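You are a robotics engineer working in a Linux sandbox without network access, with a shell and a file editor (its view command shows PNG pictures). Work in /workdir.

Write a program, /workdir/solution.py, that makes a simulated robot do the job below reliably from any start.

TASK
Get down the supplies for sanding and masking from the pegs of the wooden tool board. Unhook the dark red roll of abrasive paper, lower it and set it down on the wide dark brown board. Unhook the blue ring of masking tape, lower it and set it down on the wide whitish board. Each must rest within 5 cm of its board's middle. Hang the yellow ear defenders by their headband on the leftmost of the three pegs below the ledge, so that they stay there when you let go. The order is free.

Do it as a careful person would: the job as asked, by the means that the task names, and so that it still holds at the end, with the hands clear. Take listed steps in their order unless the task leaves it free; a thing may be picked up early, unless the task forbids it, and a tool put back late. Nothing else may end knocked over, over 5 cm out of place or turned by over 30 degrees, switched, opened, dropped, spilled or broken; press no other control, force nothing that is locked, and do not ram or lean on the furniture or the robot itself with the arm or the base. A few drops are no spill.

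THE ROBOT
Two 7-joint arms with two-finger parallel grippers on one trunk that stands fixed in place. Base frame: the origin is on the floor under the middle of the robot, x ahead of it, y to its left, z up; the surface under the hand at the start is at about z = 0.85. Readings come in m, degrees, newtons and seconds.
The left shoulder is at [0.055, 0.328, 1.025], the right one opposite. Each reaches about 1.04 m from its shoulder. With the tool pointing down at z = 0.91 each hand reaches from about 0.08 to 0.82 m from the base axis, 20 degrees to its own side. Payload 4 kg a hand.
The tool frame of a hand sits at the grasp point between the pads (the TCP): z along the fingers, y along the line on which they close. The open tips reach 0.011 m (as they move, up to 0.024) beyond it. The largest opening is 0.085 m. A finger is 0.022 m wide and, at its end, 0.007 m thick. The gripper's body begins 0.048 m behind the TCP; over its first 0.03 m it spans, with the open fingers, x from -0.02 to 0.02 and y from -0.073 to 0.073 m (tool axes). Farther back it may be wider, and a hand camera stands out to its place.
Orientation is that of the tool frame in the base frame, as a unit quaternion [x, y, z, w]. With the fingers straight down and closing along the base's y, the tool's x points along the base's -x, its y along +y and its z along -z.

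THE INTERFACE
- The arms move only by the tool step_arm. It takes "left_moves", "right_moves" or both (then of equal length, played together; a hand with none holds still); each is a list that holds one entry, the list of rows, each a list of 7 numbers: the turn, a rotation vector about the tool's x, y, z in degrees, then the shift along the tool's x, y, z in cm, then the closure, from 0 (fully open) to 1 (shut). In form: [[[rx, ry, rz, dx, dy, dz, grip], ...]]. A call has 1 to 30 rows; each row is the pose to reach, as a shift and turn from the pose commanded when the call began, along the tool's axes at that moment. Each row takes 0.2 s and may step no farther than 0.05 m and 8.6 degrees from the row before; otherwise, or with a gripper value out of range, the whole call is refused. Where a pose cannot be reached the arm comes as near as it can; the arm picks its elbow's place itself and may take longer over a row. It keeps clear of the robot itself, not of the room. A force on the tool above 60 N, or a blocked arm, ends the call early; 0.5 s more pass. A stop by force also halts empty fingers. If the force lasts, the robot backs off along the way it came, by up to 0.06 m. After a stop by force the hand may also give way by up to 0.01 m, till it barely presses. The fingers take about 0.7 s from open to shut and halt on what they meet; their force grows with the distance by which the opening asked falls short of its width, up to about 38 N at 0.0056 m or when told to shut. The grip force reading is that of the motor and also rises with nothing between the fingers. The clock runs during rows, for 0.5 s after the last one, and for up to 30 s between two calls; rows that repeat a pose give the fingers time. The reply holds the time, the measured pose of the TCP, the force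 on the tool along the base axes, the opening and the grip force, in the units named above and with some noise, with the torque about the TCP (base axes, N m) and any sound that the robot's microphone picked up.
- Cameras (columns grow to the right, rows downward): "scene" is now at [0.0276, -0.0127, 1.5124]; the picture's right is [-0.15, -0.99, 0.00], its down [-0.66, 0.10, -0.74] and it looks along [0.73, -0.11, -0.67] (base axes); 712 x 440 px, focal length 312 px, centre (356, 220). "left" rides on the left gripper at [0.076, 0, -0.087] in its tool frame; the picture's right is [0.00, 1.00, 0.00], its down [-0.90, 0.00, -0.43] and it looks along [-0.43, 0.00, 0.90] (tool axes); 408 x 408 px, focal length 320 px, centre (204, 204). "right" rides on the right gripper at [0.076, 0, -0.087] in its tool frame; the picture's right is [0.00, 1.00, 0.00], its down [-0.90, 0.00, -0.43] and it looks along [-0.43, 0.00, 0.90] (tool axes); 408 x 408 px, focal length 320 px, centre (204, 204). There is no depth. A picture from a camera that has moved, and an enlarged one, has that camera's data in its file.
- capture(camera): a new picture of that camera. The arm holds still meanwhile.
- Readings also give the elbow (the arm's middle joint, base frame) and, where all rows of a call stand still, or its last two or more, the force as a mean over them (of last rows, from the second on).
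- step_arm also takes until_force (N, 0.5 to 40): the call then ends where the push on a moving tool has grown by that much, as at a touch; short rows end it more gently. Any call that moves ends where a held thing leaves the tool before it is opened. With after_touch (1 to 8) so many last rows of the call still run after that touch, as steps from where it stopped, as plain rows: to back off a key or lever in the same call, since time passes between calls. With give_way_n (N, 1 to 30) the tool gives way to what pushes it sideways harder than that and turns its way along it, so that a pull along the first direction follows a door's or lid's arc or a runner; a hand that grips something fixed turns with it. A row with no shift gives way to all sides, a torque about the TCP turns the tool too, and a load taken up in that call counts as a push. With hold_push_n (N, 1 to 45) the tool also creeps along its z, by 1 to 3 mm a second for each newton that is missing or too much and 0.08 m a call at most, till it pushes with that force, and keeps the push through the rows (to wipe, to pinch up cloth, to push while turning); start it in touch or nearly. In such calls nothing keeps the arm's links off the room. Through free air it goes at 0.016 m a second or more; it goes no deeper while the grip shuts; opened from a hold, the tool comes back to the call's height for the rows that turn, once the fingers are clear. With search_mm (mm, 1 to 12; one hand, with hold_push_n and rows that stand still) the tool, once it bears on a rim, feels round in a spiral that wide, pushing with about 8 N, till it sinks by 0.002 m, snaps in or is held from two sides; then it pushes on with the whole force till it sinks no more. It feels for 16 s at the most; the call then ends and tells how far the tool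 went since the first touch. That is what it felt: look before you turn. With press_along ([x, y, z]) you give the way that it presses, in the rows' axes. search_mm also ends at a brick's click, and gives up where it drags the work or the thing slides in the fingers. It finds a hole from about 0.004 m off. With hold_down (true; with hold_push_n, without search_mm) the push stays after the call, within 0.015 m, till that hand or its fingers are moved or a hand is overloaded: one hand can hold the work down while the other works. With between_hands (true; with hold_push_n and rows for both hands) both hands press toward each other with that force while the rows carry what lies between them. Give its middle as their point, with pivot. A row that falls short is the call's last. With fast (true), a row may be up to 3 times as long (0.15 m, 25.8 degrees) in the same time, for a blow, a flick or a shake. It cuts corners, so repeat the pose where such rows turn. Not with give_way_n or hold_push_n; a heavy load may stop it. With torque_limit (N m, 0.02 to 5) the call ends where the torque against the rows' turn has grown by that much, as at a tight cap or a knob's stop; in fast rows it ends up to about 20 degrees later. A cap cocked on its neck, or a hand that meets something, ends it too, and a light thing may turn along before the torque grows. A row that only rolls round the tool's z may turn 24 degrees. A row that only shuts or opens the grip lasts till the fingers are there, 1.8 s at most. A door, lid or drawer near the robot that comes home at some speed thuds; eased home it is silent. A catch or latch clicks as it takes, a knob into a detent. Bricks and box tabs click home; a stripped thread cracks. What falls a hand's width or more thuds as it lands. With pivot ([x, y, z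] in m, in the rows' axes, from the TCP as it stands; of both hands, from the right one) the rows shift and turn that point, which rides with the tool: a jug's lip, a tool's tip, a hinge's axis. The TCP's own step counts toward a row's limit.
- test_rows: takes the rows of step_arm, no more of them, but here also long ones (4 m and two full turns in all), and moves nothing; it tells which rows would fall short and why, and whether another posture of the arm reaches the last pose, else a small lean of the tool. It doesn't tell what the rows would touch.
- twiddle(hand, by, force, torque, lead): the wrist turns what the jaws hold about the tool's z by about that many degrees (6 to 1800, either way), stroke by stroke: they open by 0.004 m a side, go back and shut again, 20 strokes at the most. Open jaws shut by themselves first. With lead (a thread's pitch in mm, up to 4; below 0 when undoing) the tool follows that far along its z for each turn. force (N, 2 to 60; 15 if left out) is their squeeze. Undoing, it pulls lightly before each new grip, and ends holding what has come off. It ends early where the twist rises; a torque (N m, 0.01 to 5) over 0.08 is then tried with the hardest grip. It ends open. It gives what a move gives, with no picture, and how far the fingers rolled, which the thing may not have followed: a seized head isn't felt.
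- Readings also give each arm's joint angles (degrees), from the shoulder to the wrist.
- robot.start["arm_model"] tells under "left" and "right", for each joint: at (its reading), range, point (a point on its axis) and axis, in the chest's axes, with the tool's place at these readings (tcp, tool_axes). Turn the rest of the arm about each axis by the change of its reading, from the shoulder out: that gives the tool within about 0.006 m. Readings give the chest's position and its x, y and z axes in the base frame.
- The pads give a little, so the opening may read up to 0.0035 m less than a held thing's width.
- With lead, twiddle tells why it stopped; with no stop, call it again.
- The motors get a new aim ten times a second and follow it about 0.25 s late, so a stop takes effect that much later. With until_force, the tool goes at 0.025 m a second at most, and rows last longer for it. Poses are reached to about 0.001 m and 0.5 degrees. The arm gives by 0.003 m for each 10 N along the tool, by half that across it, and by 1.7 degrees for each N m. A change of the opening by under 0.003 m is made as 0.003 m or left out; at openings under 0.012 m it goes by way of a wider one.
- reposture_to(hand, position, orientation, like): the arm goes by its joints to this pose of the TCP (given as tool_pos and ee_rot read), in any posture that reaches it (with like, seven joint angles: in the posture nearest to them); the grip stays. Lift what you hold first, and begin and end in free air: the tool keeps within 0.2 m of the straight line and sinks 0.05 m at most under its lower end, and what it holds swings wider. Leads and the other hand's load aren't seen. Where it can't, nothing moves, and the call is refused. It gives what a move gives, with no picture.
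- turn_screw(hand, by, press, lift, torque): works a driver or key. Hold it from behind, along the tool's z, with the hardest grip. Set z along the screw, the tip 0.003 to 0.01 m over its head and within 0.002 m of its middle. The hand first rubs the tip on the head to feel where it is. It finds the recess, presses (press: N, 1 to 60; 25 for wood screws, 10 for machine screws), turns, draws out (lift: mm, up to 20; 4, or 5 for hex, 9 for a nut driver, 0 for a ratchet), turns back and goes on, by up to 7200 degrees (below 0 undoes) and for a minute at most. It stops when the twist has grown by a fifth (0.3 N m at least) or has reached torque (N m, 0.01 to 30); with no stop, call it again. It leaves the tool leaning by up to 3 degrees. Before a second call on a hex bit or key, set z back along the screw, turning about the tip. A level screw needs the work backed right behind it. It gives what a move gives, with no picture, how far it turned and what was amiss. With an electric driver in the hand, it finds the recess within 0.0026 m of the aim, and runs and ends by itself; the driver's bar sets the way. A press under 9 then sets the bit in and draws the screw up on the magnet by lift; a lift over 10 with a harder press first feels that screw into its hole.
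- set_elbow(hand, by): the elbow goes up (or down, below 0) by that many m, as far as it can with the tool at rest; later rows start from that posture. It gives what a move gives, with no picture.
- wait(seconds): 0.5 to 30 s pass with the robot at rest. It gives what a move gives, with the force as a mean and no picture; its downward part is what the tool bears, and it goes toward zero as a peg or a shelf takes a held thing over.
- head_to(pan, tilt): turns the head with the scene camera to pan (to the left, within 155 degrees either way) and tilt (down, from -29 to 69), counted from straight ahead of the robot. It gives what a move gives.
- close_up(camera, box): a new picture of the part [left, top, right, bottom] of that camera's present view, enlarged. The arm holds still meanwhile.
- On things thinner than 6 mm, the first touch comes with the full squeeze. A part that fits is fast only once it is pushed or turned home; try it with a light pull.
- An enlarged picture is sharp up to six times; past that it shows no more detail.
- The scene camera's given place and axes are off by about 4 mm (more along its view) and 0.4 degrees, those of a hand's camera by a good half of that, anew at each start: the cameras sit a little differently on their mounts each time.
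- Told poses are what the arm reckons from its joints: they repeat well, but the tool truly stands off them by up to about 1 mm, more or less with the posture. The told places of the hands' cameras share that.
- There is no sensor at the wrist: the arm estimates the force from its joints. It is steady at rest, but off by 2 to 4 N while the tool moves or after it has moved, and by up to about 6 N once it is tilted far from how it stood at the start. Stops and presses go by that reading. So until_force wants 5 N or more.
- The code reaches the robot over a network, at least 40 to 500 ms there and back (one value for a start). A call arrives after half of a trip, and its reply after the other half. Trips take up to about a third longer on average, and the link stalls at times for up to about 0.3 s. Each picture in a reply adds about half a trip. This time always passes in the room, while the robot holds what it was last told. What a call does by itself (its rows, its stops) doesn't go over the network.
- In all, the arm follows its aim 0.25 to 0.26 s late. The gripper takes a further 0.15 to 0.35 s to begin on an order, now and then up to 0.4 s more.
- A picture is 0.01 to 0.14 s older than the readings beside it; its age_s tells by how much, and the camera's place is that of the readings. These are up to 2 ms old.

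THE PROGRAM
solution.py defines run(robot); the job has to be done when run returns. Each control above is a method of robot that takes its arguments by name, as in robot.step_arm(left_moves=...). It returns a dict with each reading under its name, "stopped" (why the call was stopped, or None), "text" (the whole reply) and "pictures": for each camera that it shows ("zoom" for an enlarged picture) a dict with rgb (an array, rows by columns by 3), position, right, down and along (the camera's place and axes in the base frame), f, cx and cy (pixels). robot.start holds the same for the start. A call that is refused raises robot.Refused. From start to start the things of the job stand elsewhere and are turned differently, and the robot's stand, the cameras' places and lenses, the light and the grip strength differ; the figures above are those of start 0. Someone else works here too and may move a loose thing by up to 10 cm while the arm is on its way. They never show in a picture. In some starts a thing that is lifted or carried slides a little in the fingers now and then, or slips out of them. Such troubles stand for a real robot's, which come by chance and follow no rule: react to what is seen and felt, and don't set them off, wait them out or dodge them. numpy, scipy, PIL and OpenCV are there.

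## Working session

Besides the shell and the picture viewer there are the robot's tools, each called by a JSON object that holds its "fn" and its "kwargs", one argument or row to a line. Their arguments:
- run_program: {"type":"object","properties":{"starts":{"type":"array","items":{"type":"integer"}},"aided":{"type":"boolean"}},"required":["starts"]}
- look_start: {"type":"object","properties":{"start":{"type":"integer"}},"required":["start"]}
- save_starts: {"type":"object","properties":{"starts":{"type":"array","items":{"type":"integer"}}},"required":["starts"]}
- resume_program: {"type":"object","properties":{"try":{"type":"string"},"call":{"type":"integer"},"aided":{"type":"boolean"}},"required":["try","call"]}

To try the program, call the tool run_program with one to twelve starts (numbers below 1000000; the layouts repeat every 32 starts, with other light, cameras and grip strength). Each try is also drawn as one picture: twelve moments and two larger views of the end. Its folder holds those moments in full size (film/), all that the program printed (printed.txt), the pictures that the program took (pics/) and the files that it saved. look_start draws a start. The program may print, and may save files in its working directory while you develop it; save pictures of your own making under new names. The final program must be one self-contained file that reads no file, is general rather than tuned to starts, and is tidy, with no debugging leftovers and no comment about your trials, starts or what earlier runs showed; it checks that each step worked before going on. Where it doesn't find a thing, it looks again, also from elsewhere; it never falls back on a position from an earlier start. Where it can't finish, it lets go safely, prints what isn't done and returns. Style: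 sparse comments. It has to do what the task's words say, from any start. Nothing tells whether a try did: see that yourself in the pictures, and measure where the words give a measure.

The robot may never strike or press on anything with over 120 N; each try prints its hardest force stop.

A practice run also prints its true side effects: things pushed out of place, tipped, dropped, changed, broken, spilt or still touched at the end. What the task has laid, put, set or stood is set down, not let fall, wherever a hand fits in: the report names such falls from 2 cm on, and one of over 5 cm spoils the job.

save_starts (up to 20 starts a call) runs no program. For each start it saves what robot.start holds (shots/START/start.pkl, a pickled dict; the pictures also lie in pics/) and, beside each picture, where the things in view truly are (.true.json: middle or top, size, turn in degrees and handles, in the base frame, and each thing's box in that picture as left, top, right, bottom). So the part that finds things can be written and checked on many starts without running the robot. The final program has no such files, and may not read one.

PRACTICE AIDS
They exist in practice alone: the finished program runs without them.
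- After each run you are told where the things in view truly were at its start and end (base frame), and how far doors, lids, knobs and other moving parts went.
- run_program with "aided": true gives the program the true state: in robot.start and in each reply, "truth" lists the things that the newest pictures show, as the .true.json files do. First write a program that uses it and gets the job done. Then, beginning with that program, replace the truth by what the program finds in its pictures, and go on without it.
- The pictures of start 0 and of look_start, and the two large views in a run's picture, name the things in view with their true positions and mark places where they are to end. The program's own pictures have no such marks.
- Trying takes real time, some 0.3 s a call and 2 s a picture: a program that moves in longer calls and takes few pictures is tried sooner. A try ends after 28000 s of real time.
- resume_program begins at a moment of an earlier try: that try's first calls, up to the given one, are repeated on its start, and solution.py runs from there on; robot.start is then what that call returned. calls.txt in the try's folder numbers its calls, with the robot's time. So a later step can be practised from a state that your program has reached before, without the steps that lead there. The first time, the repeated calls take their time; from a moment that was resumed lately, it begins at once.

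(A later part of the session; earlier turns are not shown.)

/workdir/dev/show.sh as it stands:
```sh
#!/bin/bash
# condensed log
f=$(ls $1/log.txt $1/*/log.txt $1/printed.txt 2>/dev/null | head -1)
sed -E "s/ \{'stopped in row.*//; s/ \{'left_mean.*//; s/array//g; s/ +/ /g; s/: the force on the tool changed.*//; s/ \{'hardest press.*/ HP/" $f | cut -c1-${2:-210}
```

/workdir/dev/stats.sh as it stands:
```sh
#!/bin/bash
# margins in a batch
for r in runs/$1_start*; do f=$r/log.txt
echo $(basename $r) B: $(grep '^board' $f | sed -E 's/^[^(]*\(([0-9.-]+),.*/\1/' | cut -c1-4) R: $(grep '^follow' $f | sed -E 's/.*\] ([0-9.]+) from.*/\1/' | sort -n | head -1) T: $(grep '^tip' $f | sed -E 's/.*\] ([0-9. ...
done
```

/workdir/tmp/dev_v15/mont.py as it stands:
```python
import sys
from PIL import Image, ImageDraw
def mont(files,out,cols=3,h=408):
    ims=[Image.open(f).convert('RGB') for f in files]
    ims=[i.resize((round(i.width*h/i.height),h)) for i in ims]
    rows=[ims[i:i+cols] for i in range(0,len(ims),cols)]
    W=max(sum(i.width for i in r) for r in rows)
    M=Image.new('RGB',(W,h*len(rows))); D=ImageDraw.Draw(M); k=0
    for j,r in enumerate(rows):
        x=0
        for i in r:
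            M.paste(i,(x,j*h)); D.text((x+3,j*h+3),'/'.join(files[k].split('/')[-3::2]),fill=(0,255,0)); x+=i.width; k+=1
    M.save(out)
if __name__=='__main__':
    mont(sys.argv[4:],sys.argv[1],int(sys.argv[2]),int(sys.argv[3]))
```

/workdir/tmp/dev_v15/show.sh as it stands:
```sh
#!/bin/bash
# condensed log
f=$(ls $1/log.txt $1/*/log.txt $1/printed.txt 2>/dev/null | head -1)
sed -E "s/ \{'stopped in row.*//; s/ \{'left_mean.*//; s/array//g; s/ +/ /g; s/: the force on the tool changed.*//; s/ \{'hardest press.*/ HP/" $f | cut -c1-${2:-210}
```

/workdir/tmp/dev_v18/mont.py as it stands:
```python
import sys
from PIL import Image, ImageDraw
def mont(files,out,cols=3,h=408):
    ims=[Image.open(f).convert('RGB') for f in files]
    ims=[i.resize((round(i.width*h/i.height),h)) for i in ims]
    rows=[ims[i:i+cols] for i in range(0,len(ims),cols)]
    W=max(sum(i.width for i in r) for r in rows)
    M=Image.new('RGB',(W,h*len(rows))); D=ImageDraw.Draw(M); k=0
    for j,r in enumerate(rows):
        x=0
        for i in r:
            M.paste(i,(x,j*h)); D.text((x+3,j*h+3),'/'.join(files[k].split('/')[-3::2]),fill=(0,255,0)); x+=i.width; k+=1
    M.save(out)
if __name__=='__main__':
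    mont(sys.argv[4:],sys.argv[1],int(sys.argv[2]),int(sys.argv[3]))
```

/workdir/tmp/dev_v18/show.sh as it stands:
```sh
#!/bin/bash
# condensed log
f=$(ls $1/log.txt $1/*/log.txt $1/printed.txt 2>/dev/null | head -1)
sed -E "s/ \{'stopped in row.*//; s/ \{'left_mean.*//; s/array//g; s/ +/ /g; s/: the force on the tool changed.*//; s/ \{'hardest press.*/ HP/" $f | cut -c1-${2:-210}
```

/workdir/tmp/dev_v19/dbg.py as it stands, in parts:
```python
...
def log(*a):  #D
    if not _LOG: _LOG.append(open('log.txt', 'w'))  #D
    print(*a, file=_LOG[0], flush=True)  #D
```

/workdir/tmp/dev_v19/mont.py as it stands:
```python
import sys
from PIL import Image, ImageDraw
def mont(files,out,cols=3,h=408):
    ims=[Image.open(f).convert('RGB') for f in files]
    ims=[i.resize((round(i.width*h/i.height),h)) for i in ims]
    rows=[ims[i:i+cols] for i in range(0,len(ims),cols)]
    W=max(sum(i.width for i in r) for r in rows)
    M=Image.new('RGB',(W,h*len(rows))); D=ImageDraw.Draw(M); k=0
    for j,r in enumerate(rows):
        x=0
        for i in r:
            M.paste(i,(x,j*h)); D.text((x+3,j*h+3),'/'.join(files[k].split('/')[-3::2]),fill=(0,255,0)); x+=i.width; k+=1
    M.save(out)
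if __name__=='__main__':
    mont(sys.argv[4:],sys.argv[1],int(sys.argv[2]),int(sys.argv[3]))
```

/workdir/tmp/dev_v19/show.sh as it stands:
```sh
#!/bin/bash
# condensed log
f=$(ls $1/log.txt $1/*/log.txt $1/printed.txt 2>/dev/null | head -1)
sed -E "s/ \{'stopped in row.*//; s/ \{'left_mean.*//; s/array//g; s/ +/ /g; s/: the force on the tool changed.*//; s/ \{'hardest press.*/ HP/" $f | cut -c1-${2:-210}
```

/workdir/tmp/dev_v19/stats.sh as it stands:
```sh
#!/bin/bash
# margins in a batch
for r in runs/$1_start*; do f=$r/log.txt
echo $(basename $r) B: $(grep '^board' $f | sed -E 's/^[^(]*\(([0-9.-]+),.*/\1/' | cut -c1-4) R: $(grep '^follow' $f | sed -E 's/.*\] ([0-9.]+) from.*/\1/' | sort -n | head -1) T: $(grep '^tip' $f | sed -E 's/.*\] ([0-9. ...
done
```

```bash
cd /workdir; dev/stats.sh 023; for s in 105 108; do echo == $s; dev/show.sh runs/023_start$s 170 | awk '/^defenders|^tip/{p=1} p' | grep -vE '^(board|ring|sweep)' | head -42; done
```

```text
023_start101 B: 1.67 0.97 0.72 1.29 1.72 1.07 0.84 1.40 1.18 1.26 R: 0.89 T: 0.20 H: 0.99 P: -0.0032:0.97 -0.0021:0.97
023_start102 B: 1.33 1.02 0.80 1.17 1.69 0.98 0.87 1.40 1.07 1.16 R: 0.87 T: 0.19 H: 0.98 P: -0.0036:0.98 0.0014:0.98
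023_start103 B: 1.46 0.76 0.78 1.32 1.78 1.05 0.85 1.40 1.17 1.26 R: 0.89 T: 0.19 H: 0.96 P: 0.0104:0.97 0.0026:0.98
023_start104 B: 1.41 0.90 0.76 1.14 1.75 1.09 0.84 1.42 1.11 1.28 R: 0.9 T: 0.20 H: 0.99 P: 0.0029:0.96 -0.0027:0.96
023_start105 B: 1.77 0.89 0.67 1.20 1.70 1.00 0.88 1.35 1.25 1.36 R: 0.89 T: 0.19 0.19 H: 0.99 P: -0.0004:0.97 0.0026:0.96
023_start106 B: 1.61 0.92 0.53 1.26 1.74 1.07 0.88 1.42 1.17 1.28 R: 0.89 T: 0.22 H: 0.98 P: 0.008:0.99 0.0017:0.98
023_start107 B: 1.65 0.80 0.75 1.11 1.73 0.80 0.59 1.20 1.23 1.33 R: 0.88 T: 0.18 H: 0.98 P: 0.0033:0.96 -0.0026:0.97
023_start108 B: 1.60 0.99 0.60 1.20 1.76 1.06 0.92 1.41 1.12 1.33 R: 0.88 T: 0.22 0.22 H: 0.98 P: -0.0015:0.97 -0.005:0.98
023_start109 B: 1.65 0.95 0.75 1.11 1.75 1.01 0.84 1.36 1.21 1.39 R: 0.89 T: 0.17 H: 0.99 P: 0.0059:0.96 0.0074:0.97
023_start97 B: 1.55 1.02 0.65 1.21 1.59 0.88 0.83 1.42 1.09 1.18 R: 0.88 T: 0.20 H: 0.99 P: 0.004:0.95 -0.0117:0.96
023_start98 B: 1.66 0.87 0.72 1.19 1.73 0.55 0.72 1.29 1.17 1.37 R: 0.88 T: 0.18 H: 0.97 P: -0.0031:0.97 0.0026:0.97
023_start99 B: 1.40 1.03 0.81 1.18 1.79 1.08 0.83 1.41 1.08 1.32 R: 0.89 T: 0.23 0.24 H: 0.98 P: 0.0058:0.98 -0.0023:0.98
== 105
defenders [0.3156 0.2981 0.876 ] [ 0.3171 0.9307 -0.1822] [0.0588 0.1725 0.9833] 0.93 [63.1914 63.1282] 189.51102068949018
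plan 1.67 left [ 0.3655 -0.9203 0.1396] [-0.0588 -0.1725 -0.9833]
grip left 0.085 0.0851 0.1 [-0.7, -1.4, 0.8] None
go left [0.7991 0.3058 1.2089] q [ 3. 26. -0. 102. -5. -38. 4.] got [ 3. 26. 0. 102. -5. -38. 4.] t 133.5 None
play left 6 [0.7991 0.1958 1.2089] at [0.7988 0.1952 1.2084] F [-3.1, -1.1, 2.3] w 0.0851 t 135.7 
tip [0.9231 0.2488 1.2289] 0.19393192 was [0.9191 0.2508 1.2289]
play left 3 [0.7488 0.1952 1.2084] at [0.7486 0.1951 1.2092] F [-1.8, -0.8, 3.3] w 0.0851 t 137.1 
go left [0.3062 0.3744 1.0305] q [-20. -2. 0. 112. -8. 76. 2.] got [-10. -2. 10. 113. -8. 76. 1.] t 143.9 None
refit 1 [113.5 115.4 115.5] [0.95, 0.96, 0.96] [([0.3189, 0.2988, 0.876 ]), ([0.3192, 0.2998, 0.879 ]), ([0.3193, 0.2998, 0.8789])]
track [0.3189 0.2988 0.876 ] [ 0.3181 0.9304 -0.1822] [0.059 0.1724 0.9833] [0.95]
grip left 0.03 0.0304 0.1 [-0.2, -1.6, 0.7] None
play left 4 [0.3056 0.363 0.9617] at [0.3047 0.3632 0.9617] F [0.0, -0.8, 1.4] w 0.0304 t 147.8 
refit 2 [23.8 25.4 25.4] [0.2, 0.19, 0.19] [([0.3188, 0.2985, 0.876 ]), ([0.3188, 0.2992, 0.878 ]), ([0.3189, 0.2994, 0.8784])]
track [0.3188 0.2985 0.876 ] [ 0.3162 0.931 -0.1822] [0.0586 0.1726 0.9833] [0.95, 0.2]
refit 1 [21.2 18.4 19.8] [0.97, 0.97, 0.96] [([0.3209, 0.2048, 0.876 ]), ([0.3368, 0.2298, 0.9108]), ([0.3294, 0.2181, 0.8968])]
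track [0.3209 0.2048 0.876 ] [ 0.1966 0.9634 -0.1822] [0.0364 0.1786 0.9833] [0.97]
TROUBLE at t 147.8 ear defenders onto the leftmost peg it is no longer where it was
play left 6 [0.3073 0.3699 1.001 ] at [0.3078 0.3701 1.0012] F [0.9, -0.6, 0.5] w 0.0304 t 150.8 
play left 2 [0.3078 0.3701 1.0195] at [0.3078 0.3702 1.0195] F [0.5, -0.1, 1.1] w 0.0304 t 151.8 
grip left 0.085 0.0851 0.0 [0.6, -0.1, 1.1] None
go left [0.27 0.4455 1.18 ] q [-11. -10. 13. 91. 2. 99. 25.] got [-10. -10. 14. 91. 3. 99. 25.] t 158.5 None
refit 1 [193.5 195.3 189.7] [0.93, 0.92, 0.9] [([0.3177, 0.204 , 0.876 ]), ([0.3178, 0.2043, 0.8776]), ([0.3141, 0.202 , 0.8844])]
defenders [0.3177 0.204 0.876 ] [ 0.2271 0.9567 -0.1822] [0.0421 0.1773 0.9833] 0.93 [66.4437 60.6589] 193.54619486539957
plan 1.81 left [ 0.4514 -0.8813 0.1396] [-0.0421 -0.1773 -0.9833]
grip left 0.085 0.0851 0.0 [-0.3, 0.0, 0.8] None
go left [0.8031 0.3038 1.2089] q [ 3. 26. 0. 102. -6. -38. 4.] got [ 4. 26. 0. 102. -6. -38. 4.] t 169.1 None
play left 6 [0.8031 0.1938 1.2089] at [0.8039 0.194 1.2092] F [-1.8, -1.0, 3.1] w 0.0851 t 171.1 
tip [0.9231 0.2488 1.2289] 0.1918184 was [0.9231 0.2488 1.2289]
play left 3 [0.7539 0.194 1.2092] at [0.7529 0.1941 1.2095] F [-2.3, -0.8, 4.1] w 0.0851 t 172.4 
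go left [0.3011 0.279 1.0305] q [ -1. -6. 0. 116. -11. 73. -22.] got [ 0. -6. 1. 116. -11. 72. -22.] t 179.1 None
refit 1 [110.5 112.5 112.4] [0.94, 0.95, 0.95] [([0.3211, 0.2054, 0.876 ]), ([0.3217, 0.2061, 0.8797]), ([0.3219, 0.2068, 0.8804])]
track [0.3211 0.2054 0.876 ] [ 0.2217 0.9579 -0.1822] [0.0411 0.1775 0.9833] [0.94]
grip left 0.03 0.03 0.1 [0.5, -1.0, 0.7] None
play left 4 [0.3012 0.2679 0.9617] at [0.3007 0.2679 0.9617] F [0.7, 0.3, 0.6] w 0.03 t 183.0 
refit 2 [85.5 87.7 87.7] [0.92, 0.93, 0.93] [([0.3211, 0.2054, 0.876 ]), ([0.3218, 0.2064, 0.8798]), ([0.3219, 0.2066, 0.8798])]
track [0.3211 0.2054 0.876 ] [ 0.2217 0.9579 -0.1822] [0.0411 0.1775 0.9833] [0.94, 0.92]
play left 3 [0.2996 0.2608 0.9223] at [0.3004 0.2606 0.9229] F [0.3, -0.6, 2.2] w 0.03 t 185.0 
refit 3 [66.3 68. 68. ] [0.86, 0.87, 0.88] [([0.3212, 0.2057, 0.876 ]), ([0.3217, 0.2063, 0.8794]), ([0.3218, 0.2062, 0.8791])]
track [0.3212 0.2057 0.876 ] [ 0.2222 0.9578 -0.1822] [0.0412 0.1775 0.9833] [0.94, 0.93, 0.86]
play left 2 [0.2995 0.2604 0.9184] at [0.299 0.2607 0.9179] F [1.3, -0.8, 0.9] w 0.03 t 187.3 
play left 9 [0.2981 0.254 0.883 ] at [0.298 0.2543 0.8828] F [-0.4, -0.4, 0.6] w 0.03 t 189.7 
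grip left 0 0.0112 31.2 [0.4, -0.5, 1.1] None
== 108
defenders [0.4753 0.2832 0.876 ] [ 0.9708 -0.1558 -0.1822] [ 0.1799 -0.0289 0.9833] 0.88 [56.31 71.2178] 183.8378213027251
plan 1.28 left [-0.8455 -0.5153 0.1396] [-0.1799 0.0289 -0.9833]
grip left 0.085 0.0853 0.0 [-0.2, 0.0, 0.0] None
go left [0.8532 0.3021 1.2034] q [ 3. 32. -0. 92. -6. -34. 5.] got [ 3. 32. -0. 92. -6. -34. 5.] t 147.9 None
play left 6 [0.8532 0.1921 1.2034] at [0.8539 0.1924 1.2029] F [-1.7, -0.4, 1.0] w 0.0853 t 150.4 
tip [0.9772 0.2471 1.2244] 0.22636686 was [0.9732 0.2471 1.2234]
play left 3 [0.8039 0.1924 1.2029] at [0.8033 0.1916 1.2032] F [-1.3, -1.0, 0.4] w 0.0853 t 152.2 
go left [0.5488 0.3052 1.0305] q [ 4. 34. -0. 64. 1. 93. 56.] got [ 3. 34. -0. 64. 1. 93. 55.] t 159.8 None
refit 1 [109.1 109.4 109.2] [0.94, 0.94, 0.94] [([0.474 , 0.2908, 0.876 ]), ([0.4741, 0.2908, 0.8761]), ([0.4743, 0.2907, 0.8761])]
track [0.474 0.2908 0.876 ] [ 0.9734 -0.1388 -0.1822] [ 0.1804 -0.0257 0.9833] [0.94]
grip left 0.03 0.03 0.0 [1.1, -0.3, 0.4] None
play left 4 [0.5345 0.3159 0.9617] at [0.5339 0.3157 0.962 ] F [-0.4, -1.0, 0.4] w 0.03 t 164.4 
refit 2 [13.1 13.2 12.3] [0.04, 0.04, 0.05] [([0.4738, 0.2907, 0.876 ]), ([0.4738, 0.2908, 0.8764]), ([0.4743, 0.2909, 0.8807])]
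track [0.4738 0.2907 0.876 ] [ 0.9729 -0.1425 -0.1822] [ 0.1803 -0.0264 0.9833] [0.94, 0.04]
refit 1 [ 0. -10.3 0. ] [0.0, 0.04, 0.0] [([0.314 , 0.4081, 0.876 ]), ([0.4076, 0.317 , 0.9032]), ([0.3332, 0.3974, 0.8877])]
track [0.314 0.4081 0.876 ] [ 0.8974 -0.4017 -0.1822] [ 0.1663 -0.0745 0.9833] [0.0]
refit 1 [84.1 84.1 83.9] [0.9, 0.89, 0.87] [([0.3523, 0.4081, 0.876 ]), ([0.3526, 0.4078, 0.8763]), ([0.3481, 0.3957, 0.8968])]
defenders [0.3523 0.4081 0.876 ] [-0.9427 0.2795 -0.1822] [-0.1747 0.0518 0.9833] 0.9 [30.9486 22.1948] 84.09206968773168
play left 4 [0.5472 0.3141 1.0305] at [0.5475 0.314 1.0305] F [-0.1, 0.4, 0.0] w 0.0304 t 168.3 
plan 4.19 left [-0.3078 0.9457 -0.1045] [ 0.1747 -0.0518 -0.9833]
go left [0.3075 0.4658 1.0323] q [ -38. -7. -0. 117. -9. 65. -157.] got [ -38. -7. 0. 117. -9. 64. -156.] t 180.0 None
refit 2 [40.7 40.9 37. ] [0.45, 0.47, 0.41] [([0.3513, 0.4132, 0.876 ]), ([0.3505, 0.41 , 0.8768]), ([0.3495, 0.4104, 0.8847])]
track [0.3513 0.4132 0.876 ] [-0.9364 0.2998 -0.1822] [-0.1736 0.0556 0.9833] [0.88, 0.45]
refit 1 [20.1 20.9 20.5] [0.51, 0.51, 0.51] [([0.356, 0.407, 0.876]), ([0.3547, 0.4071, 0.8772]), ([0.3558, 0.4072, 0.8769])]
track [0.356 0.407 0.876] [-0.9602 0.2119 -0.1822] [-0.178 0.0393 0.9833] [0.51]
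refit 1 [142. 142.9 142.5] [0.95, 0.96, 0.96] [([0.5137, 0.3731, 0.876 ]), ([0.5139, 0.3735, 0.8759]), ([0.5137, 0.3743, 0.8761])]
defenders [0.5137 0.3731 0.876 ] [ 0.9611 -0.2074 -0.1822] [ 0.1781 -0.0384 0.9833] 0.95 [49.1118 43.7424] 141.966069677927
plan 1.44 left [ 0.6007 -0.7872 -0.1396] [-0.1781 0.0384 -0.9833]
go left [0.5742 0.3259 1.0305] q [ 2. 37. 0. 57. 2. 96. -39.] got [ 1. 38. -1. 57. 2. 96. -40.] t 189.2 None
refit 2 [ 97.9 100.9 101. ] [0.81, 0.83, 0.83] [([0.5111, 0.3657, 0.876 ]), ([0.5118, 0.3666, 0.8775]), ([0.5123, 0.3661, 0.8773])]
track [0.5111 0.3657 0.876 ] [ 0.9462 -0.2674 -0.1822] [ 0.1754 -0.0496 0.9833] [0.84, 0.81]
grip left 0.03 0.03 0.0 [-0.2, 0.0, 1.0] None
play left 4 [0.5563 0.3182 0.9617] at [0.5566 0.3183 0.962 ] F [0.8, -1.2, 1.0] w 0.03 t 193.3 
refit 3 [80.4 82.7 82.3] [0.81, 0.81, 0.8] [([0.5108, 0.366 , 0.876 ]), ([0.5115, 0.3658, 0.8768]), ([0.5116, 0.3659, 0.8772])]
track [0.5108 0.366 0.876 ] [ 0.9499 -0.2539 -0.1822] [ 0.1761 -0.0471 0.9833] [0.81, 0.83, 0.82]
play left 3 [0.5496 0.321 0.9223] at [0.5503 0.3214 0.9216] F [0.5, -0.6, 1.4] w 0.03 t 196.0 
refit 4 [63.6 64.3 64.5] [0.75, 0.74, 0.72] [([0.5108, 0.366 , 0.876 ]), ([0.511 , 0.3661, 0.8767]), ([0.5113, 0.3659, 0.8772])]
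track [0.5108 0.366 0.876 ] [ 0.9499 -0.2539 -0.1822] [ 0.1761 -0.0471 0.9833] [0.81, 0.83, 0.82, 0.75]
refit 1 [16.8 19.3 18.6] [0.78, 0.83, 0.84] [([0.5099, 0.3669, 0.876 ]), ([0.5102, 0.3666, 0.8798]), ([0.5117, 0.3662, 0.8847])]
track [0.5102 0.3666 0.8798] [ 0.9509 -0.1795 -0.252 ] [ 0.251 -0.0289 0.9676] [0.83]
TROUBLE at t 196.0 ear defenders onto the leftmost peg it is no longer where it was
play left 6 [0.5571 0.3194 0.961 ] at [0.5567 0.3195 0.9615] F [-0.5, -0.3, -0.7] w 0.0304 t 200.1 
```

```bash
cd /workdir; dev/show.sh runs/023_start99 170 | awk '/^defenders|^tip/{p=1} p' | grep -vE '^(board|ring|sweep|refit)' | head -70
```

```text
defenders [0.3884 0.0838 0.876 ] [ 0.2021 -0.9623 -0.1822] [ 0.0375 -0.1783 0.9833] 0.87 [58.6991 88.247 ] 205.64514010117915
plan 2.78 right [-0.4742 -0.8693 -0.1396] [-0.0375 0.1783 -0.9833]
grip right 0.085 0.0851 0.0 [0.4, -1.5, 0.6] None
go right [ 0.8015 -0.0564 1.206 ] q [ 32. 35. 0. 86. -51. -44. 41.] got [ 33. 35. 2. 86. -50. -43. 40.] t 142.4 None
play right 6 [0.8015 0.0536 1.206 ] at [0.8024 0.0527 1.2057] F [-0.3, 1.8, 0.4] w 0.0847 t 144.6 
tip [ 0.9255 -0.0014 1.227 ] 0.23772345 was [ 0.9215 -0.0014 1.226 ]
play right 3 [0.7524 0.0527 1.2057] at [0.7521 0.0528 1.2066] F [0.3, 1.8, -0.9] w 0.0851 t 146.1 
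go right [0.3699 0.0093 1.0305] q [ 41. 18. -0. 89. -10. 68. -66.] got [ 41. 18. -0. 89. -10. 68. -66.] t 153.0 None
track [0.392 0.0836 0.876 ] [ 0.2016 -0.9624 -0.1822] [ 0.0374 -0.1784 0.9833] [0.94]
grip right 0.03 0.0296 0.0 [0.3, -1.8, 1.8] None
play right 4 [0.3708 0.0216 0.9617] at [0.3702 0.0216 0.9611] F [-0.3, -2.1, 1.5] w 0.0296 t 157.2 
track [0.3921 0.0836 0.876 ] [ 0.2022 -0.9622 -0.1822] [ 0.0375 -0.1783 0.9833] [0.94, 0.97]
play right 2 [0.3695 0.0286 0.9223] at [0.3694 0.0289 0.923 ] F [-1.4, -1.3, 1.0] w 0.0296 t 159.2 
track [0.392 0.0837 0.876 ] [ 0.2003 -0.9626 -0.1822] [ 0.0371 -0.1784 0.9833] [0.94, 0.97, 0.96]
play right 2 [0.3692 0.0296 0.9184] at [0.3701 0.0298 0.9184] F [-0.1, -1.7, 0.2] w 0.0296 t 161.6 
play right 10 [0.3678 0.036 0.883 ] at [0.3677 0.0355 0.8832] F [0.8, -0.4, 1.0] w 0.0296 t 164.3 
grip right 0 0.011 26.6 [0.7, -0.8, 1.1] None
play right 12 [0.4475 0.0355 1.0132] at [0.4475 0.0349 1.0127] F [-0.4, -1.8, -3.3] w 0.0133 t 169.2 
held [ 0.0088 -0.0496 0.0407] 0.0519 [-15.7112 22.0728 6.1592] 0.98
aim None
TROUBLE at t 169.2 ear defenders onto the leftmost peg they have turned too far in the fingers
held [ 0.0084 -0.0496 0.0423] 0.0023 [ 0.0141 0.618 -0.2237] 0.99
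aside [0.392 0.0837 0.876 ] [ 0.2003 -0.9626 -0.1822]
play right 8 [0.3747 0.0225 1.0228] at [0.3743 0.0232 1.0226] F [2.4, -3.0, -0.1] w 0.0133 t 172.3 
held [ 0.0096 -0.0493 0.0441] 0.0035 [-0.3746 1.3611 0.5483] 0.99
play right 3 [0.3753 0.0215 0.9639] at [0.3753 0.0208 0.9637] F [-0.1, -2.7, -0.3] w 0.0133 t 173.9 
play right 24 [0.3753 0.0215 0.8689] at [0.3757 0.0221 0.8914] F [-1.3, -2.2, 0.8] w 0.0133 t 178.6 stopped in row 20 (right hand)
grip right 0.0473 0.0475 0.0 [-0.1, -3.6, 0.7] None
play right 8 [ 0.3926 -0.0113 0.9383] at [ 0.3927 -0.0119 0.9387] F [0.3, -0.9, -1.4] w 0.0475 t 182.6 
play right 6 [ 0.4039 -0.0342 0.97 ] at [ 0.4036 -0.0347 0.9692] F [-1.6, -1.4, -1.3] w 0.0475 t 184.4 
play right 4 [ 0.4036 -0.0347 1.0105] at [ 0.4039 -0.0346 1.0109] F [-1.5, -2.4, 1.0] w 0.0475 t 185.9 
grip right 0.085 0.0851 0.0 [-1.5, -2.4, 1.0] None
go right [ 0.27 -0.4455 1.18 ] q [-11. -10. 13. 91. 2. 99. 25.] got [-14. -10. 12. 91. 2. 99. 26.] t 193.7 None
defenders [0.3895 0.0799 0.876 ] [ 0.2047 -0.9617 -0.1822] [ 0.0379 -0.1782 0.9833] 0.87 [58.2392 88.0258] 204.5041075375307
plan 3.05 right [-0.4719 -0.8705 -0.1396] [-0.0379 0.1782 -0.9833]
grip right 0.085 0.0851 0.0 [-0.3, -0.9, -1.3] None
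go right [ 0.8055 -0.0564 1.207 ] q [ 32. 36. -0. 85. -51. -43. 42.] got [ 33. 35. 2. 85. -50. -42. 41.] t 204.6 None
play right 6 [0.8055 0.0536 1.207 ] at [0.8062 0.0526 1.2068] F [-1.9, 1.8, 0.7] w 0.0851 t 206.7 
tip [ 0.9255 -0.0014 1.227 ] 0.24486351 was [ 0.9255 -0.0014 1.227 ]
play right 3 [0.7562 0.0526 1.2068] at [0.7563 0.0529 1.2074] F [-0.8, 1.2, -0.7] w 0.0851 t 208.2 
go right [0.3712 0.0053 1.0305] q [ 41. 18. 0. 89. -10. 68. -66.] got [ 42. 18. 2. 89. -11. 69. -65.] t 215.1 None
track [0.3933 0.0804 0.876 ] [ 0.2147 -0.9595 -0.1822] [ 0.0398 -0.1778 0.9833] [0.95]
grip right 0.03 0.0296 0.1 [0.1, -1.3, 0.7] None
play right 4 [0.373 0.018 0.9617] at [0.3734 0.0177 0.9621] F [-1.9, -2.6, 1.1] w 0.0296 t 219.0 
track [0.3935 0.0804 0.876 ] [ 0.2146 -0.9595 -0.1822] [ 0.0398 -0.1778 0.9833] [0.95, 0.97]
play right 3 [0.3715 0.0252 0.9223] at [0.3714 0.0246 0.9212] F [-1.2, -1.2, 2.2] w 0.0296 t 221.2 
track [0.3935 0.0804 0.876 ] [ 0.2146 -0.9595 -0.1822] [ 0.0398 -0.1778 0.9833] [0.95, 0.97, 0.96]
play right 2 [0.3714 0.0259 0.9184] at [0.3715 0.0269 0.919 ] F [-1.3, -1.1, -0.5] w 0.0296 t 223.5 
play right 10 [0.37 0.0323 0.883 ] at [0.3701 0.0315 0.8827] F [-0.4, -1.9, 1.4] w 0.0296 t 226.2 
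grip right 0 0.011 26.9 [0.1, -1.5, 1.6] None
play right 12 [0.4501 0.0313 1.0126] at [0.4498 0.0317 1.0127] F [-1.5, -1.7, -2.4] w 0.011 t 231.1 
held [-0.0003 -0.0529 0.0146] 0.0029 [ 2.4931 -0.8096 0.6421] 0.99
aim (-8.378153140680709, 0, 0, 0.026, 0.0257, 1.7)
play right 6 [ 0.5245 -0.0224 1.0206] at [ 0.5246 -0.0223 1.0204] F [-1.7, -1.2, -1.5] w 0.011 t 233.4 
play right 28 [ 0.7655 -0.0345 1.2668] at [ 0.7656 -0.034 1.2672] F [-1.8, -1.0, -1.9] w 0.011 t 239.7 
held [ 0.0003 -0.0527 0.0174] 0.0082 [-3.5877 4.8166 -0.5252] 0.99
aim (-8.186490912972705, 2, 6, 0.026, 0.021, 1.5)
play right 5 [ 0.8641 -0.0365 1.2536] at [ 0.8642 -0.037 1.2552] F [-1.3, 2.9, -1.5] w 0.011 t 241.7 
held [-0.0007 -0.0528 0.0141] 0.0052 [ 1.8211 -0.7587 -0.5123] 0.98
aim (-8.192136753559877, 0, 6, 0.026, 0.0207, 1.6)
play right 2 [ 0.8801 -0.0359 1.2518] at [ 0.8795 -0.0356 1.2503] F [-2.5, 3.2, -1.5] w 0.011 t 243.2 
play right 16 [ 0.9425 -0.0359 1.243 ] at [ 0.9429 -0.0363 1.2426] F [-3.0, 0.7, -2.7] w 0.011 t 247.0 
play right 2 [ 0.9399 -0.0363 1.243 ] at [ 0.9395 -0.0364 1.2434] F [0.1, 1.0, -3.1] w 0.011 t 248.1 
play right 10 [ 0.9399 -0.0363 1.207 ] at [ 0.9404 -0.0359 1.2221] F [-1.7, 2.2, 0.6] w 0.011 t 250.5 stopped in row 9 (right hand)
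grip right 0.028999999999999998 0.0289 0.0 [-2.3, 2.6, 0.8] None
play right 8 [ 0.881 -0.0358 1.2305] at [ 0.8804 -0.037 1.2309] F [-1.2, 2.4, -0.6] w 0.0289 t 254.4 
go right [ 0.7655 -0.0014 1.167 ] q [ 35. 39. -8. 88. -53. -55. 44.] got [ 35. 39. -7. 88. -52. -55. 43.] t 261.6 None
grip right 0.085 0.0851 0.1 [-2.7, 2.4, 1.5] None
on_peg [ 0.0058 -0.0041 0.0035] 0.98 5.231457674210973
go right [ 0.27 -0.4455 1.18 ] q [-11. -10. 13. 91. 2. 99. 25.] got [-11. -10. 14. 91. 2. 99. 25.] t 272.6 None
```

```bash
cd /workdir; dev/show.sh runs/023_start108 170 | awk '/TROUBLE/{p=1} p' | grep -vE '^(board|ring|sweep|go)' | head -24; ls runs/023_start108/pics/*left.png | tail -14 | tr '\n' ' '; python3 dev/mont.py tmp/m.png 4 300 $(ls runs/023_start108/pics/*left.png | tail -15 | head -8)
```

```text
TROUBLE at t 196.0 ear defenders onto the leftmost peg it is no longer where it was
play left 6 [0.5571 0.3194 0.961 ] at [0.5567 0.3195 0.9615] F [-0.5, -0.3, -0.7] w 0.0304 t 200.1 
play left 5 [0.5567 0.3195 1.0199] at [0.557 0.3188 1.0197] F [0.3, -0.4, -0.9] w 0.0304 t 201.9 
grip left 0.085 0.0853 0.2 [0.1, -0.4, -0.8] None
refit 1 [201.4 203.6 203. ] [0.89, 0.89, 0.9] [([0.5101, 0.364 , 0.876 ]), ([0.5094, 0.364 , 0.8776]), ([0.5025, 0.3561, 0.8891])]
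defenders [0.5101 0.364 0.876 ] [ 0.9614 -0.206 -0.1822] [ 0.1782 -0.0382 0.9833] 0.89 [62.1047 77.1765] 201.3859746485602
plan 1.43 left [ 0.6018 -0.7864 -0.1396] [-0.1782 0.0382 -0.9833]
grip left 0.085 0.0853 0.1 [0.7, 0.2, 1.0] None
play left 6 [0.8572 0.1921 1.2044] at [0.8581 0.1932 1.2056] F [-2.2, -0.9, 0.6] w 0.0853 t 225.1 
tip [0.9782 0.2471 1.2244] 0.22534293 was [0.9772 0.2471 1.2244]
play left 3 [0.8081 0.1932 1.2056] at [0.8079 0.1931 1.2059] F [-1.5, -0.1, 1.2] w 0.0853 t 227.0 
refit 1 [113.7 113.8 113.8] [0.95, 0.95, 0.95] [([0.5108, 0.3662, 0.876 ]), ([0.5111, 0.3663, 0.8767]), ([0.5112, 0.3664, 0.8768])]
track [0.5108 0.3662 0.876 ] [ 0.9631 -0.1983 -0.1822] [ 0.1785 -0.0367 0.9833] [0.95]
grip left 0.03 0.03 0.2 [0.6, 0.0, 1.6] None
play left 4 [0.5593 0.3221 0.9617] at [0.5587 0.322 0.961 ] F [0.0, -0.4, 0.9] w 0.03 t 239.9 
refit 2 [83.9 84.1 83.8] [0.88, 0.89, 0.9] [([0.5106, 0.3663, 0.876 ]), ([0.5105, 0.3663, 0.8761]), ([0.5106, 0.3663, 0.8763])]
track [0.5106 0.3663 0.876 ] [ 0.9634 -0.1967 -0.1822] [ 0.1786 -0.0365 0.9833] [0.95, 0.88]
play left 2 [0.552 0.3237 0.9223] at [0.5523 0.3239 0.9227] F [-0.8, -0.3, 0.7] w 0.03 t 242.1 
refit 3 [62. 62.3 62.2] [0.77, 0.78, 0.78] [([0.5106, 0.3663, 0.876 ]), ([0.5105, 0.3662, 0.8765]), ([0.5106, 0.3663, 0.8764])]
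track [0.5106 0.3663 0.876 ] [ 0.9634 -0.1967 -0.1822] [ 0.1786 -0.0365 0.9833] [0.95, 0.88, 0.77]
play left 2 [0.5513 0.3239 0.9184] at [0.5515 0.3239 0.9185] F [-0.4, -0.4, 1.1] w 0.03 t 244.8 
play left 10 [0.5449 0.3252 0.883 ] at [0.5445 0.3251 0.8824] F [-0.5, 0.1, 0.8] w 0.03 t 247.6 
grip left 0 0.0104 20.8 [-0.5, 0.1, 0.7] None
play left 12 [0.5 0.325 1.0123] at [0.501 0.3249 1.0129] F [0.9, -0.2, -2.3] w 0.0104 t 252.6 
runs/023_start108/pics/094_left.png runs/023_start108/pics/099_left.png runs/023_start108/pics/101_left.png runs/023_start108/pics/105_left.png runs/023_start108/pics/107_left.png runs/023_start108/pics/118_left.png runs/023_start108/pics/121_left.png runs/023_start108/pics/124_left.png runs/023_start108/pics/128_left.png runs/023_start108/pics/130_left.png runs/023_start108/pics/136_left.png runs/023_start108/pics/139_left.png runs/023_start108/pics/141_left.png runs/023_start108/pics/151_left.png 
```

View /workdir/tmp/m.png

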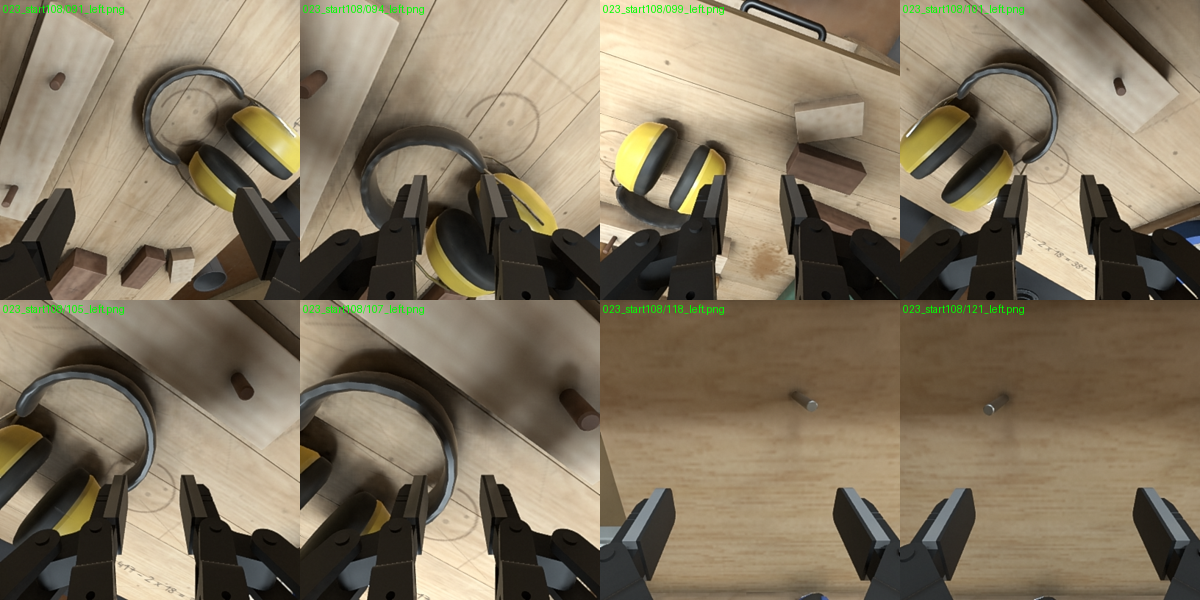

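```bash
cd /workdir; python3 - <<'EOF'
import glob,re,numpy as np
R=[]
for f in sorted(glob.glob('runs/0[12]*_start*/log.txt')):
    if int(f[5:8])<18: continue
    txt=open(f).read().replace('np.float64(','').replace(')','')
    for l in txt.splitlines():
        if l.startswith('track'):
            m=[float(x) for x in l.rsplit('[',1)[1].strip('] ').split(',')]
            R.append((min(m),f[5:-8],m))
print(len(R)); 
for r in sorted(R)[:40]: print(r)
EOF
```

```text
256
(0.0, '018_start38', [0.0])
(0.0, '018_start45', [0.0, 0.24])
(0.0, '018_start45', [0.0, 0.98])
(0.0, '020_start33', [0.0])
(0.0, '020_start45', [0.0])
(0.0, '023_start108', [0.0])
(0.04, '018_start45', [0.04])
(0.04, '023_start108', [0.94, 0.04])
(0.07, '018_start45', [0.07])
(0.08, '020_start33', [0.89, 0.08])
(0.1, '018_start45', [0.1])
(0.12, '023_start97', [0.98, 0.12])
(0.13, '022_start100', [0.96, 0.13])
(0.14, '018_start38', [0.97, 0.14])
(0.16, '022_start99', [0.88, 0.16])
(0.17, '021_start69', [0.94, 0.17])
(0.18, '020_start45', [0.96, 0.18])
(0.2, '023_start105', [0.95, 0.2])
(0.21, '021_start64', [0.91, 0.21])
(0.31, '018_start45', [0.31])
(0.31, '022_start82', [0.94, 0.31])
(0.34, '018_start45', [0.94, 0.34])
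(0.45, '020_start37', [0.76, 0.45])
(0.45, '023_start108', [0.88, 0.45])
(0.48, '020_start37', [0.48])
(0.51, '023_start108', [0.51])
(0.59, '022_start82', [0.9, 0.59])
(0.62, '018_start38', [0.75, 0.62])
(0.62, '018_start38', [0.75, 0.62])
(0.62, '018_start38', [0.75, 0.62])
(0.62, '022_start82', [0.62])
(0.63, '018_start38', [0.63])
(0.63, '018_start38', [0.63])
(0.63, '018_start38', [0.63])
(0.72, '020_start37', [0.72, 0.73, 0.78, 0.75])
(0.74, '021_start64', [0.74])
(0.75, '018_start38', [0.75])
(0.75, '018_start38', [0.75])
(0.75, '018_start38', [0.75])
(0.75, '018_start38', [0.75])
```

```bash
cd /workdir; python3 - <<'EOF'
import glob,re,numpy as np
R=[]
for f in sorted(glob.glob('runs/0[12]*_start*/log.txt')):
    if int(f[5:8])<21: continue
    txt=open(f).read().replace('np.float64(','').replace(')','')
    for l in txt.splitlines():
        if l.startswith('track'):
            m=[float(x) for x in l.rsplit('[',1)[1].strip('] ').split(',')]
            R.append((min(m),f[5:-8],m))
print(len(R)); 
for r in [r for r in sorted(R) if r[0]>.55][:22]: print(r)
EOF
for r in 022_start82 021_start64; do dev/show.sh runs/$r 170 | grep -E '^(track|refit|defenders|plan|TROUBLE)' | tail -n +3| head -16; echo; done
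```

```text
143
(0.59, '022_start82', [0.9, 0.59])
(0.62, '022_start82', [0.62])
(0.74, '021_start64', [0.74])
(0.75, '023_start108', [0.81, 0.83, 0.82, 0.75])
(0.77, '023_start108', [0.95, 0.88, 0.77])
(0.81, '023_start108', [0.81, 0.83, 0.82])
(0.81, '023_start108', [0.84, 0.81])
(0.82, '021_start71', [0.92, 0.89, 0.82])
(0.82, '021_start73', [0.93, 0.9, 0.82])
(0.83, '021_start72', [0.92, 0.88, 0.83])
(0.83, '022_start100', [0.83, 0.95, 0.97, 0.96])
(0.83, '022_start96', [0.95, 0.9, 0.83])
(0.83, '023_start103', [0.9, 0.88, 0.83])
(0.83, '023_start108', [0.83])
(0.84, '021_start64', [0.87, 0.91, 0.84])
(0.84, '022_start100', [0.84, 0.95, 0.97])
(0.84, '022_start83', [0.93, 0.92, 0.84])
(0.85, '022_start100', [0.85, 0.96])
(0.86, '021_start69', [0.86])
(0.86, '022_start82', [0.86])
(0.86, '023_start105', [0.94, 0.93, 0.86])
(0.87, '021_start64', [0.87])
refit 1 [164.6 165.6 164.2] [0.9, 0.91, 0.91] [([ 0.3371, -0.0396, 0.876 ]), ([ 0.3365, -0.04 , 0.877 ]), ([ 0.3334, -0.0395, 0.8828])]
defenders [ 0.3371 -0.0396 0.876 ] [-0.587 -0.7888 -0.1822] [-0.1088 -0.1462 0.9833] 0.9 [56.8417 50.8808] 164.56427771596069
plan 3.24 left [-0.066 0.988 0.1396] [ 0.1088 0.1462 -0.9833]
refit 1 [111.5 111.9 111.9] [0.95, 0.94, 0.95] [([ 0.34 , -0.0363, 0.876 ]), ([ 0.3398, -0.0368, 0.8768]), ([ 0.3399, -0.0366, 0.8766])]
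track [ 0.34 -0.0363 0.876 ] [-0.5918 -0.7852 -0.1822] [-0.1097 -0.1455 0.9833] [0.95]
refit 2 [35.2 35.3 35.2] [0.31, 0.31, 0.32] [([ 0.3401, -0.0355, 0.876 ]), ([ 0.3401, -0.0357, 0.8761]), ([ 0.34 , -0.0356, 0.8765])]
track [ 0.3401 -0.0355 0.876 ] [-0.5933 -0.7841 -0.1822] [-0.11 -0.1453 0.9833] [0.94, 0.31]
refit 1 [ 5.4 30.7 26.6] [0.65, 0.86, 0.67] [([0.3631, 0.0094, 0.876 ]), ([ 0.3417, -0.0218, 0.9163]), ([ 0.3289, -0.0209, 0.9343])]
track [ 0.3417 -0.0218 0.9163] [-0.4873 -0.1183 -0.8652] [-0.8587 -0.115 0.4993] [0.86]
refit 1 [135.6 169.2 168. ] [0.78, 0.95, 0.94] [([0.3755, 0.0418, 0.876 ]), ([0.3765, 0.0414, 0.9035]), ([0.3753, 0.0424, 0.9042])]
defenders [0.3765 0.0414 0.9035] [0.6309 0.7599 0.1568] [-0.1 -0.1208 0.9876] 0.95 [49.282 38.5328] 137.09677457860533
plan 3.12 left [ 0.0113 -0.9927 -0.1203] [ 0.1 0.1208 -0.9876]
refit 2 [73.1 85. 85.9] [0.56, 0.57, 0.59] [([0.3732, 0.0456, 0.876 ]), ([0.3769, 0.0456, 0.9016]), ([0.3771, 0.0477, 0.898 ])]
track [0.3771 0.0477 0.898 ] [0.6135 0.786 0.076 ] [-0.0656 -0.0451 0.9968] [0.9, 0.59]
refit 1 [47.3 53.4 55.6] [0.58, 0.6, 0.62] [([0.3778, 0.0485, 0.876 ]), ([0.3776, 0.0491, 0.9002]), ([0.3795, 0.0494, 0.8953])]
track [0.3795 0.0494 0.8953] [0.6328 0.7732 0.0422] [-0.044 -0.0185 0.9989] [0.62]

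refit 1 [168.6 169.1 160.2] [0.86, 0.86, 0.83] [([0.3268, 0.1614, 0.876 ]), ([0.3264, 0.1613, 0.8772]), ([0.3211, 0.159 , 0.8883])]
defenders [0.3268 0.1614 0.876 ] [ 0.1954 0.9637 -0.1822] [0.0362 0.1786 0.9833] 0.86 [52.8903 62.8165] 168.597113133243
plan 3.41 left [ 0.4803 -0.8659 0.1396] [-0.0362 -0.1786 -0.9833]
refit 1 [98.7 99.1 97.6] [0.91, 0.91, 0.89] [([0.3245, 0.1632, 0.876 ]), ([0.3245, 0.1633, 0.8773]), ([0.325 , 0.1646, 0.8802])]
track [0.3245 0.1632 0.876 ] [ 0.1982 0.9631 -0.1822] [0.0367 0.1785 0.9833] [0.91]
refit 2 [17.7 18.8 19.1] [0.21, 0.21, 0.21] [([0.3243, 0.1626, 0.876 ]), ([0.3243, 0.1633, 0.8775]), ([0.3245, 0.1629, 0.8783])]
track [0.3245 0.1629 0.8783] [ 0.1969 0.9548 -0.2226] [0.0738 0.212 0.9745] [0.91, 0.21]
refit 1 [ 6.5 12.9 8.2] [0.83, 0.74, 0.83] [([0.2451, 0.0264, 0.876 ]), ([0.29 , 0.1437, 0.9081]), ([0.2504, 0.05 , 0.891 ])]
track [0.29 0.1437 0.9081] [ 0.0278 0.9517 -0.3057] [0.1973 0.2946 0.935 ] [0.74]
refit 1 [26.7 27.2 26.2] [0.89, 0.85, 0.83] [([ 0.2718, -0.0429, 0.876 ]), ([ 0.2743, -0.04 , 0.8791]), ([ 0.28 , -0.0241, 0.8949])]
defenders [ 0.2718 -0.0429 0.876 ] [-0.071 -0.9807 -0.1822] [-0.0132 -0.1818 0.9833] 0.89 [ 7.1555 12.4356] 26.746553273151342
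TROUBLE at t 148.3 ear defenders onto the leftmost peg it is no longer where it was
refit 1 [165.7 165.7 165.5] [0.86, 0.86, 0.86] [([0.2903, 0.1196, 0.876 ]), ([0.2903, 0.1196, 0.876 ]), ([0.2893, 0.12 , 0.8783])]
defenders [0.2903 0.1196 0.876 ] [ 0.197 0.9633 -0.1822] [0.0365 0.1785 0.9833] 0.86 [51.3949 62.9527] 165.742402266713
plan 3.93 left [ 0.4788 -0.8667 0.1396] [-0.0365 -0.1785 -0.9833]
refit 1 [89.2 89.5 89.7] [0.87, 0.87, 0.87] [([0.2877, 0.1209, 0.876 ]), ([0.2876, 0.1214, 0.8781]), ([0.2878, 0.1215, 0.8777])]
```

```bash
cd /workdir; dev/show.sh runs/022_start82 170 | awk '/^defenders/{p=1} p' | grep -vE '^(board|ring|sweep|refit)' | sed -n 8,50p; ls runs/022_start82/pics/*left.png | tail -14 | xargs -n1 basename | tr '\n' ' '; python3 dev/mont.py tmp/m.png 4 300 $(ls runs/022_start82/pics/*left.png | tail -12 | head -8)
```

```text
play left 3 [ 0.7494 -0.0538 1.2084] at [ 0.7496 -0.0532 1.2094] F [-1.7, 0.5, 0.3] w 0.0853 t 156.8 
go left [ 0.3226 -0.1151 1.0305] q [ 61. 33. -8. 65. 13. 88. 108.] got [ 59. 34. -10. 64. 15. 88. 107.] t 164.7 None
track [ 0.34 -0.0363 0.876 ] [-0.5918 -0.7852 -0.1822] [-0.1097 -0.1455 0.9833] [0.95]
grip left 0.03 0.0305 0.1 [-0.2, 0.0, -0.8] None
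play left 4 [ 0.3328 -0.1014 0.9617] at [ 0.3334 -0.1021 0.9616] F [0.0, -0.5, 1.0] w 0.0305 t 169.2 
track [ 0.3401 -0.0355 0.876 ] [-0.5933 -0.7841 -0.1822] [-0.11 -0.1453 0.9833] [0.94, 0.31]
track [ 0.3417 -0.0218 0.9163] [-0.4873 -0.1183 -0.8652] [-0.8587 -0.115 0.4993] [0.86]
defenders [0.3765 0.0414 0.9035] [0.6309 0.7599 0.1568] [-0.1 -0.1208 0.9876] 0.95 [49.282 38.5328] 137.09677457860533
play left 4 [ 0.3251 -0.1116 1.0305] at [ 0.3246 -0.1117 1.0306] F [-0.4, 0.5, -1.2] w 0.0305 t 173.3 
plan 3.12 left [ 0.0113 -0.9927 -0.1203] [ 0.1 0.1208 -0.9876]
go left [0.3594 0.0731 1.0722] q [ 48. 12. 0. 88. 9. 81. -50.] got [ 49. 12. 1. 88. 9. 81. -49.] t 182.1 None
track [0.3771 0.0477 0.898 ] [0.6135 0.786 0.076 ] [-0.0656 -0.0451 0.9968] [0.9, 0.59]
track [0.3795 0.0494 0.8953] [0.6328 0.7732 0.0422] [-0.044 -0.0185 0.9989] [0.62]
defenders [ 0.2727 -0.0787 0.876 ] [-0.6266 -0.7577 -0.1822] [-0.1161 -0.1404 0.9833] 0.93 [40.7543 49.1136] 130.62224819221782
plan 3.72 left [-0.0154 0.9901 0.1396] [ 0.1161 0.1404 -0.9833]
go left [ 0.2544 -0.1533 1.0305] q [ 69. 35. -8. 62. 13. 90. 103.] got [ 68. 35. -10. 62. 14. 90. 102.] t 192.8 None
track [ 0.2726 -0.0848 0.876 ] [-0.6003 -0.7787 -0.1822] [-0.1113 -0.1443 0.9833] [0.91, 0.9]
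grip left 0.03 0.0305 0.1 [-1.0, 0.4, -0.3] None
play left 4 [ 0.2646 -0.1499 0.9617] at [ 0.2644 -0.1499 0.9611] F [0.0, 1.5, 0.0] w 0.0305 t 196.7 
track [ 0.2729 -0.0848 0.876 ] [-0.5996 -0.7793 -0.1822] [-0.1111 -0.1444 0.9833] [0.91, 0.9, 0.93]
play left 2 [ 0.2695 -0.1441 0.9223] at [ 0.2701 -0.1441 0.9221] F [-1.1, 0.5, 0.9] w 0.0305 t 199.2 
track [ 0.2729 -0.085 0.876 ] [-0.5996 -0.7792 -0.1822] [-0.1111 -0.1444 0.9833] [0.91, 0.9, 0.93, 0.91]
play left 2 [ 0.2699 -0.1437 0.9184] at [ 0.2693 -0.1435 0.9181] F [-2.3, 1.2, 1.3] w 0.0305 t 202.2 
play left 9 [ 0.2739 -0.1385 0.883 ] at [ 0.2744 -0.1381 0.8832] F [-1.2, 0.2, -0.2] w 0.0305 t 204.7 
grip left 0 0.0112 22.4 [-1.0, 0.5, 0.0] None
play left 12 [ 0.3543 -0.1383 1.0134] at [ 0.3541 -0.1378 1.0132] F [0.0, 0.9, -3.5] w 0.0112 t 209.7 
held [-0.0011 0.0517 0.0205] 0.0085 [ 0.249 -2.4853 1.9102] 0.97
aim (-8.624481113628393, 0, 0, 0.026, 0.027, 1.4)
play left 16 [ 0.4282 -0.2875 1.1595] at [ 0.428 -0.2883 1.1592] F [-0.8, 0.3, -2.5] w 0.0112 t 214.1 
play left 30 [0.7633 0.0373 1.2671] at [0.762 0.0381 1.2655] F [-4.0, -0.2, -1.6] w 0.0112 t 220.8 
play left 1 [0.7633 0.0373 1.2671] at [0.7638 0.0377 1.267 ] F [-3.5, 0.2, -1.4] w 0.0112 t 221.7 
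held [-0.0038 0.0519 0.021 ] 0.0088 [-2.183 6.3953 1.6706] 0.99
aim (-8.250963382172992, 0, -6, 0.026, 0.0221, 1.5)
play left 5 [0.859 0.0366 1.2562] at [0.8598 0.0364 1.2574] F [-3.0, 0.2, -1.7] w 0.0112 t 223.9 
held [-0.0043 0.052 0.0204] 0.002 [-0.8017 0.9223 0.6088] 0.98
aim (-8.115062463727316, 0, -6, 0.026, 0.0223, 1.7)
play left 2 [0.8738 0.0363 1.2541] at [0.8732 0.0368 1.2539] F [-2.8, 0.1, -1.8] w 0.0112 t 225.7 
play left 16 [0.9362 0.0363 1.2454] at [0.9358 0.0364 1.2446] F [-2.5, 0.3, -2.4] w 0.0112 t 229.8 
play left 2 [0.9328 0.0364 1.245 ] at [0.9328 0.0357 1.2456] F [-3.2, 1.6, -2.9] w 0.0112 t 230.9 
play left 10 [0.9328 0.0364 1.209 ] at [0.9338 0.037 1.2222] F [-2.3, 1.5, 0.6] w 0.0112 t 233.5 stopped in row 9 (left hand)
grip left 0.029199999999999997 0.0295 0.1 [-2.9, 1.0, 0.7] None
play left 8 [0.8737 0.036 1.2307] at [0.8732 0.037 1.2298] F [-1.6, 1.9, 0.5] w 0.0295 t 237.5 
go left [0.7666 0.0029 1.1683] q [ 35. 39. -8. 88. -53. -55. 44.] got [ 34. 39. -8. 88. -52. -55. 44.] t 243.0 None
000_left.png 086_left.png 088_left.png 092_left.png 095_left.png 099_left.png 102_left.png 105_left.png 107_left.png 113_left.png 118_left.png 120_left.png 130_left.png 
```

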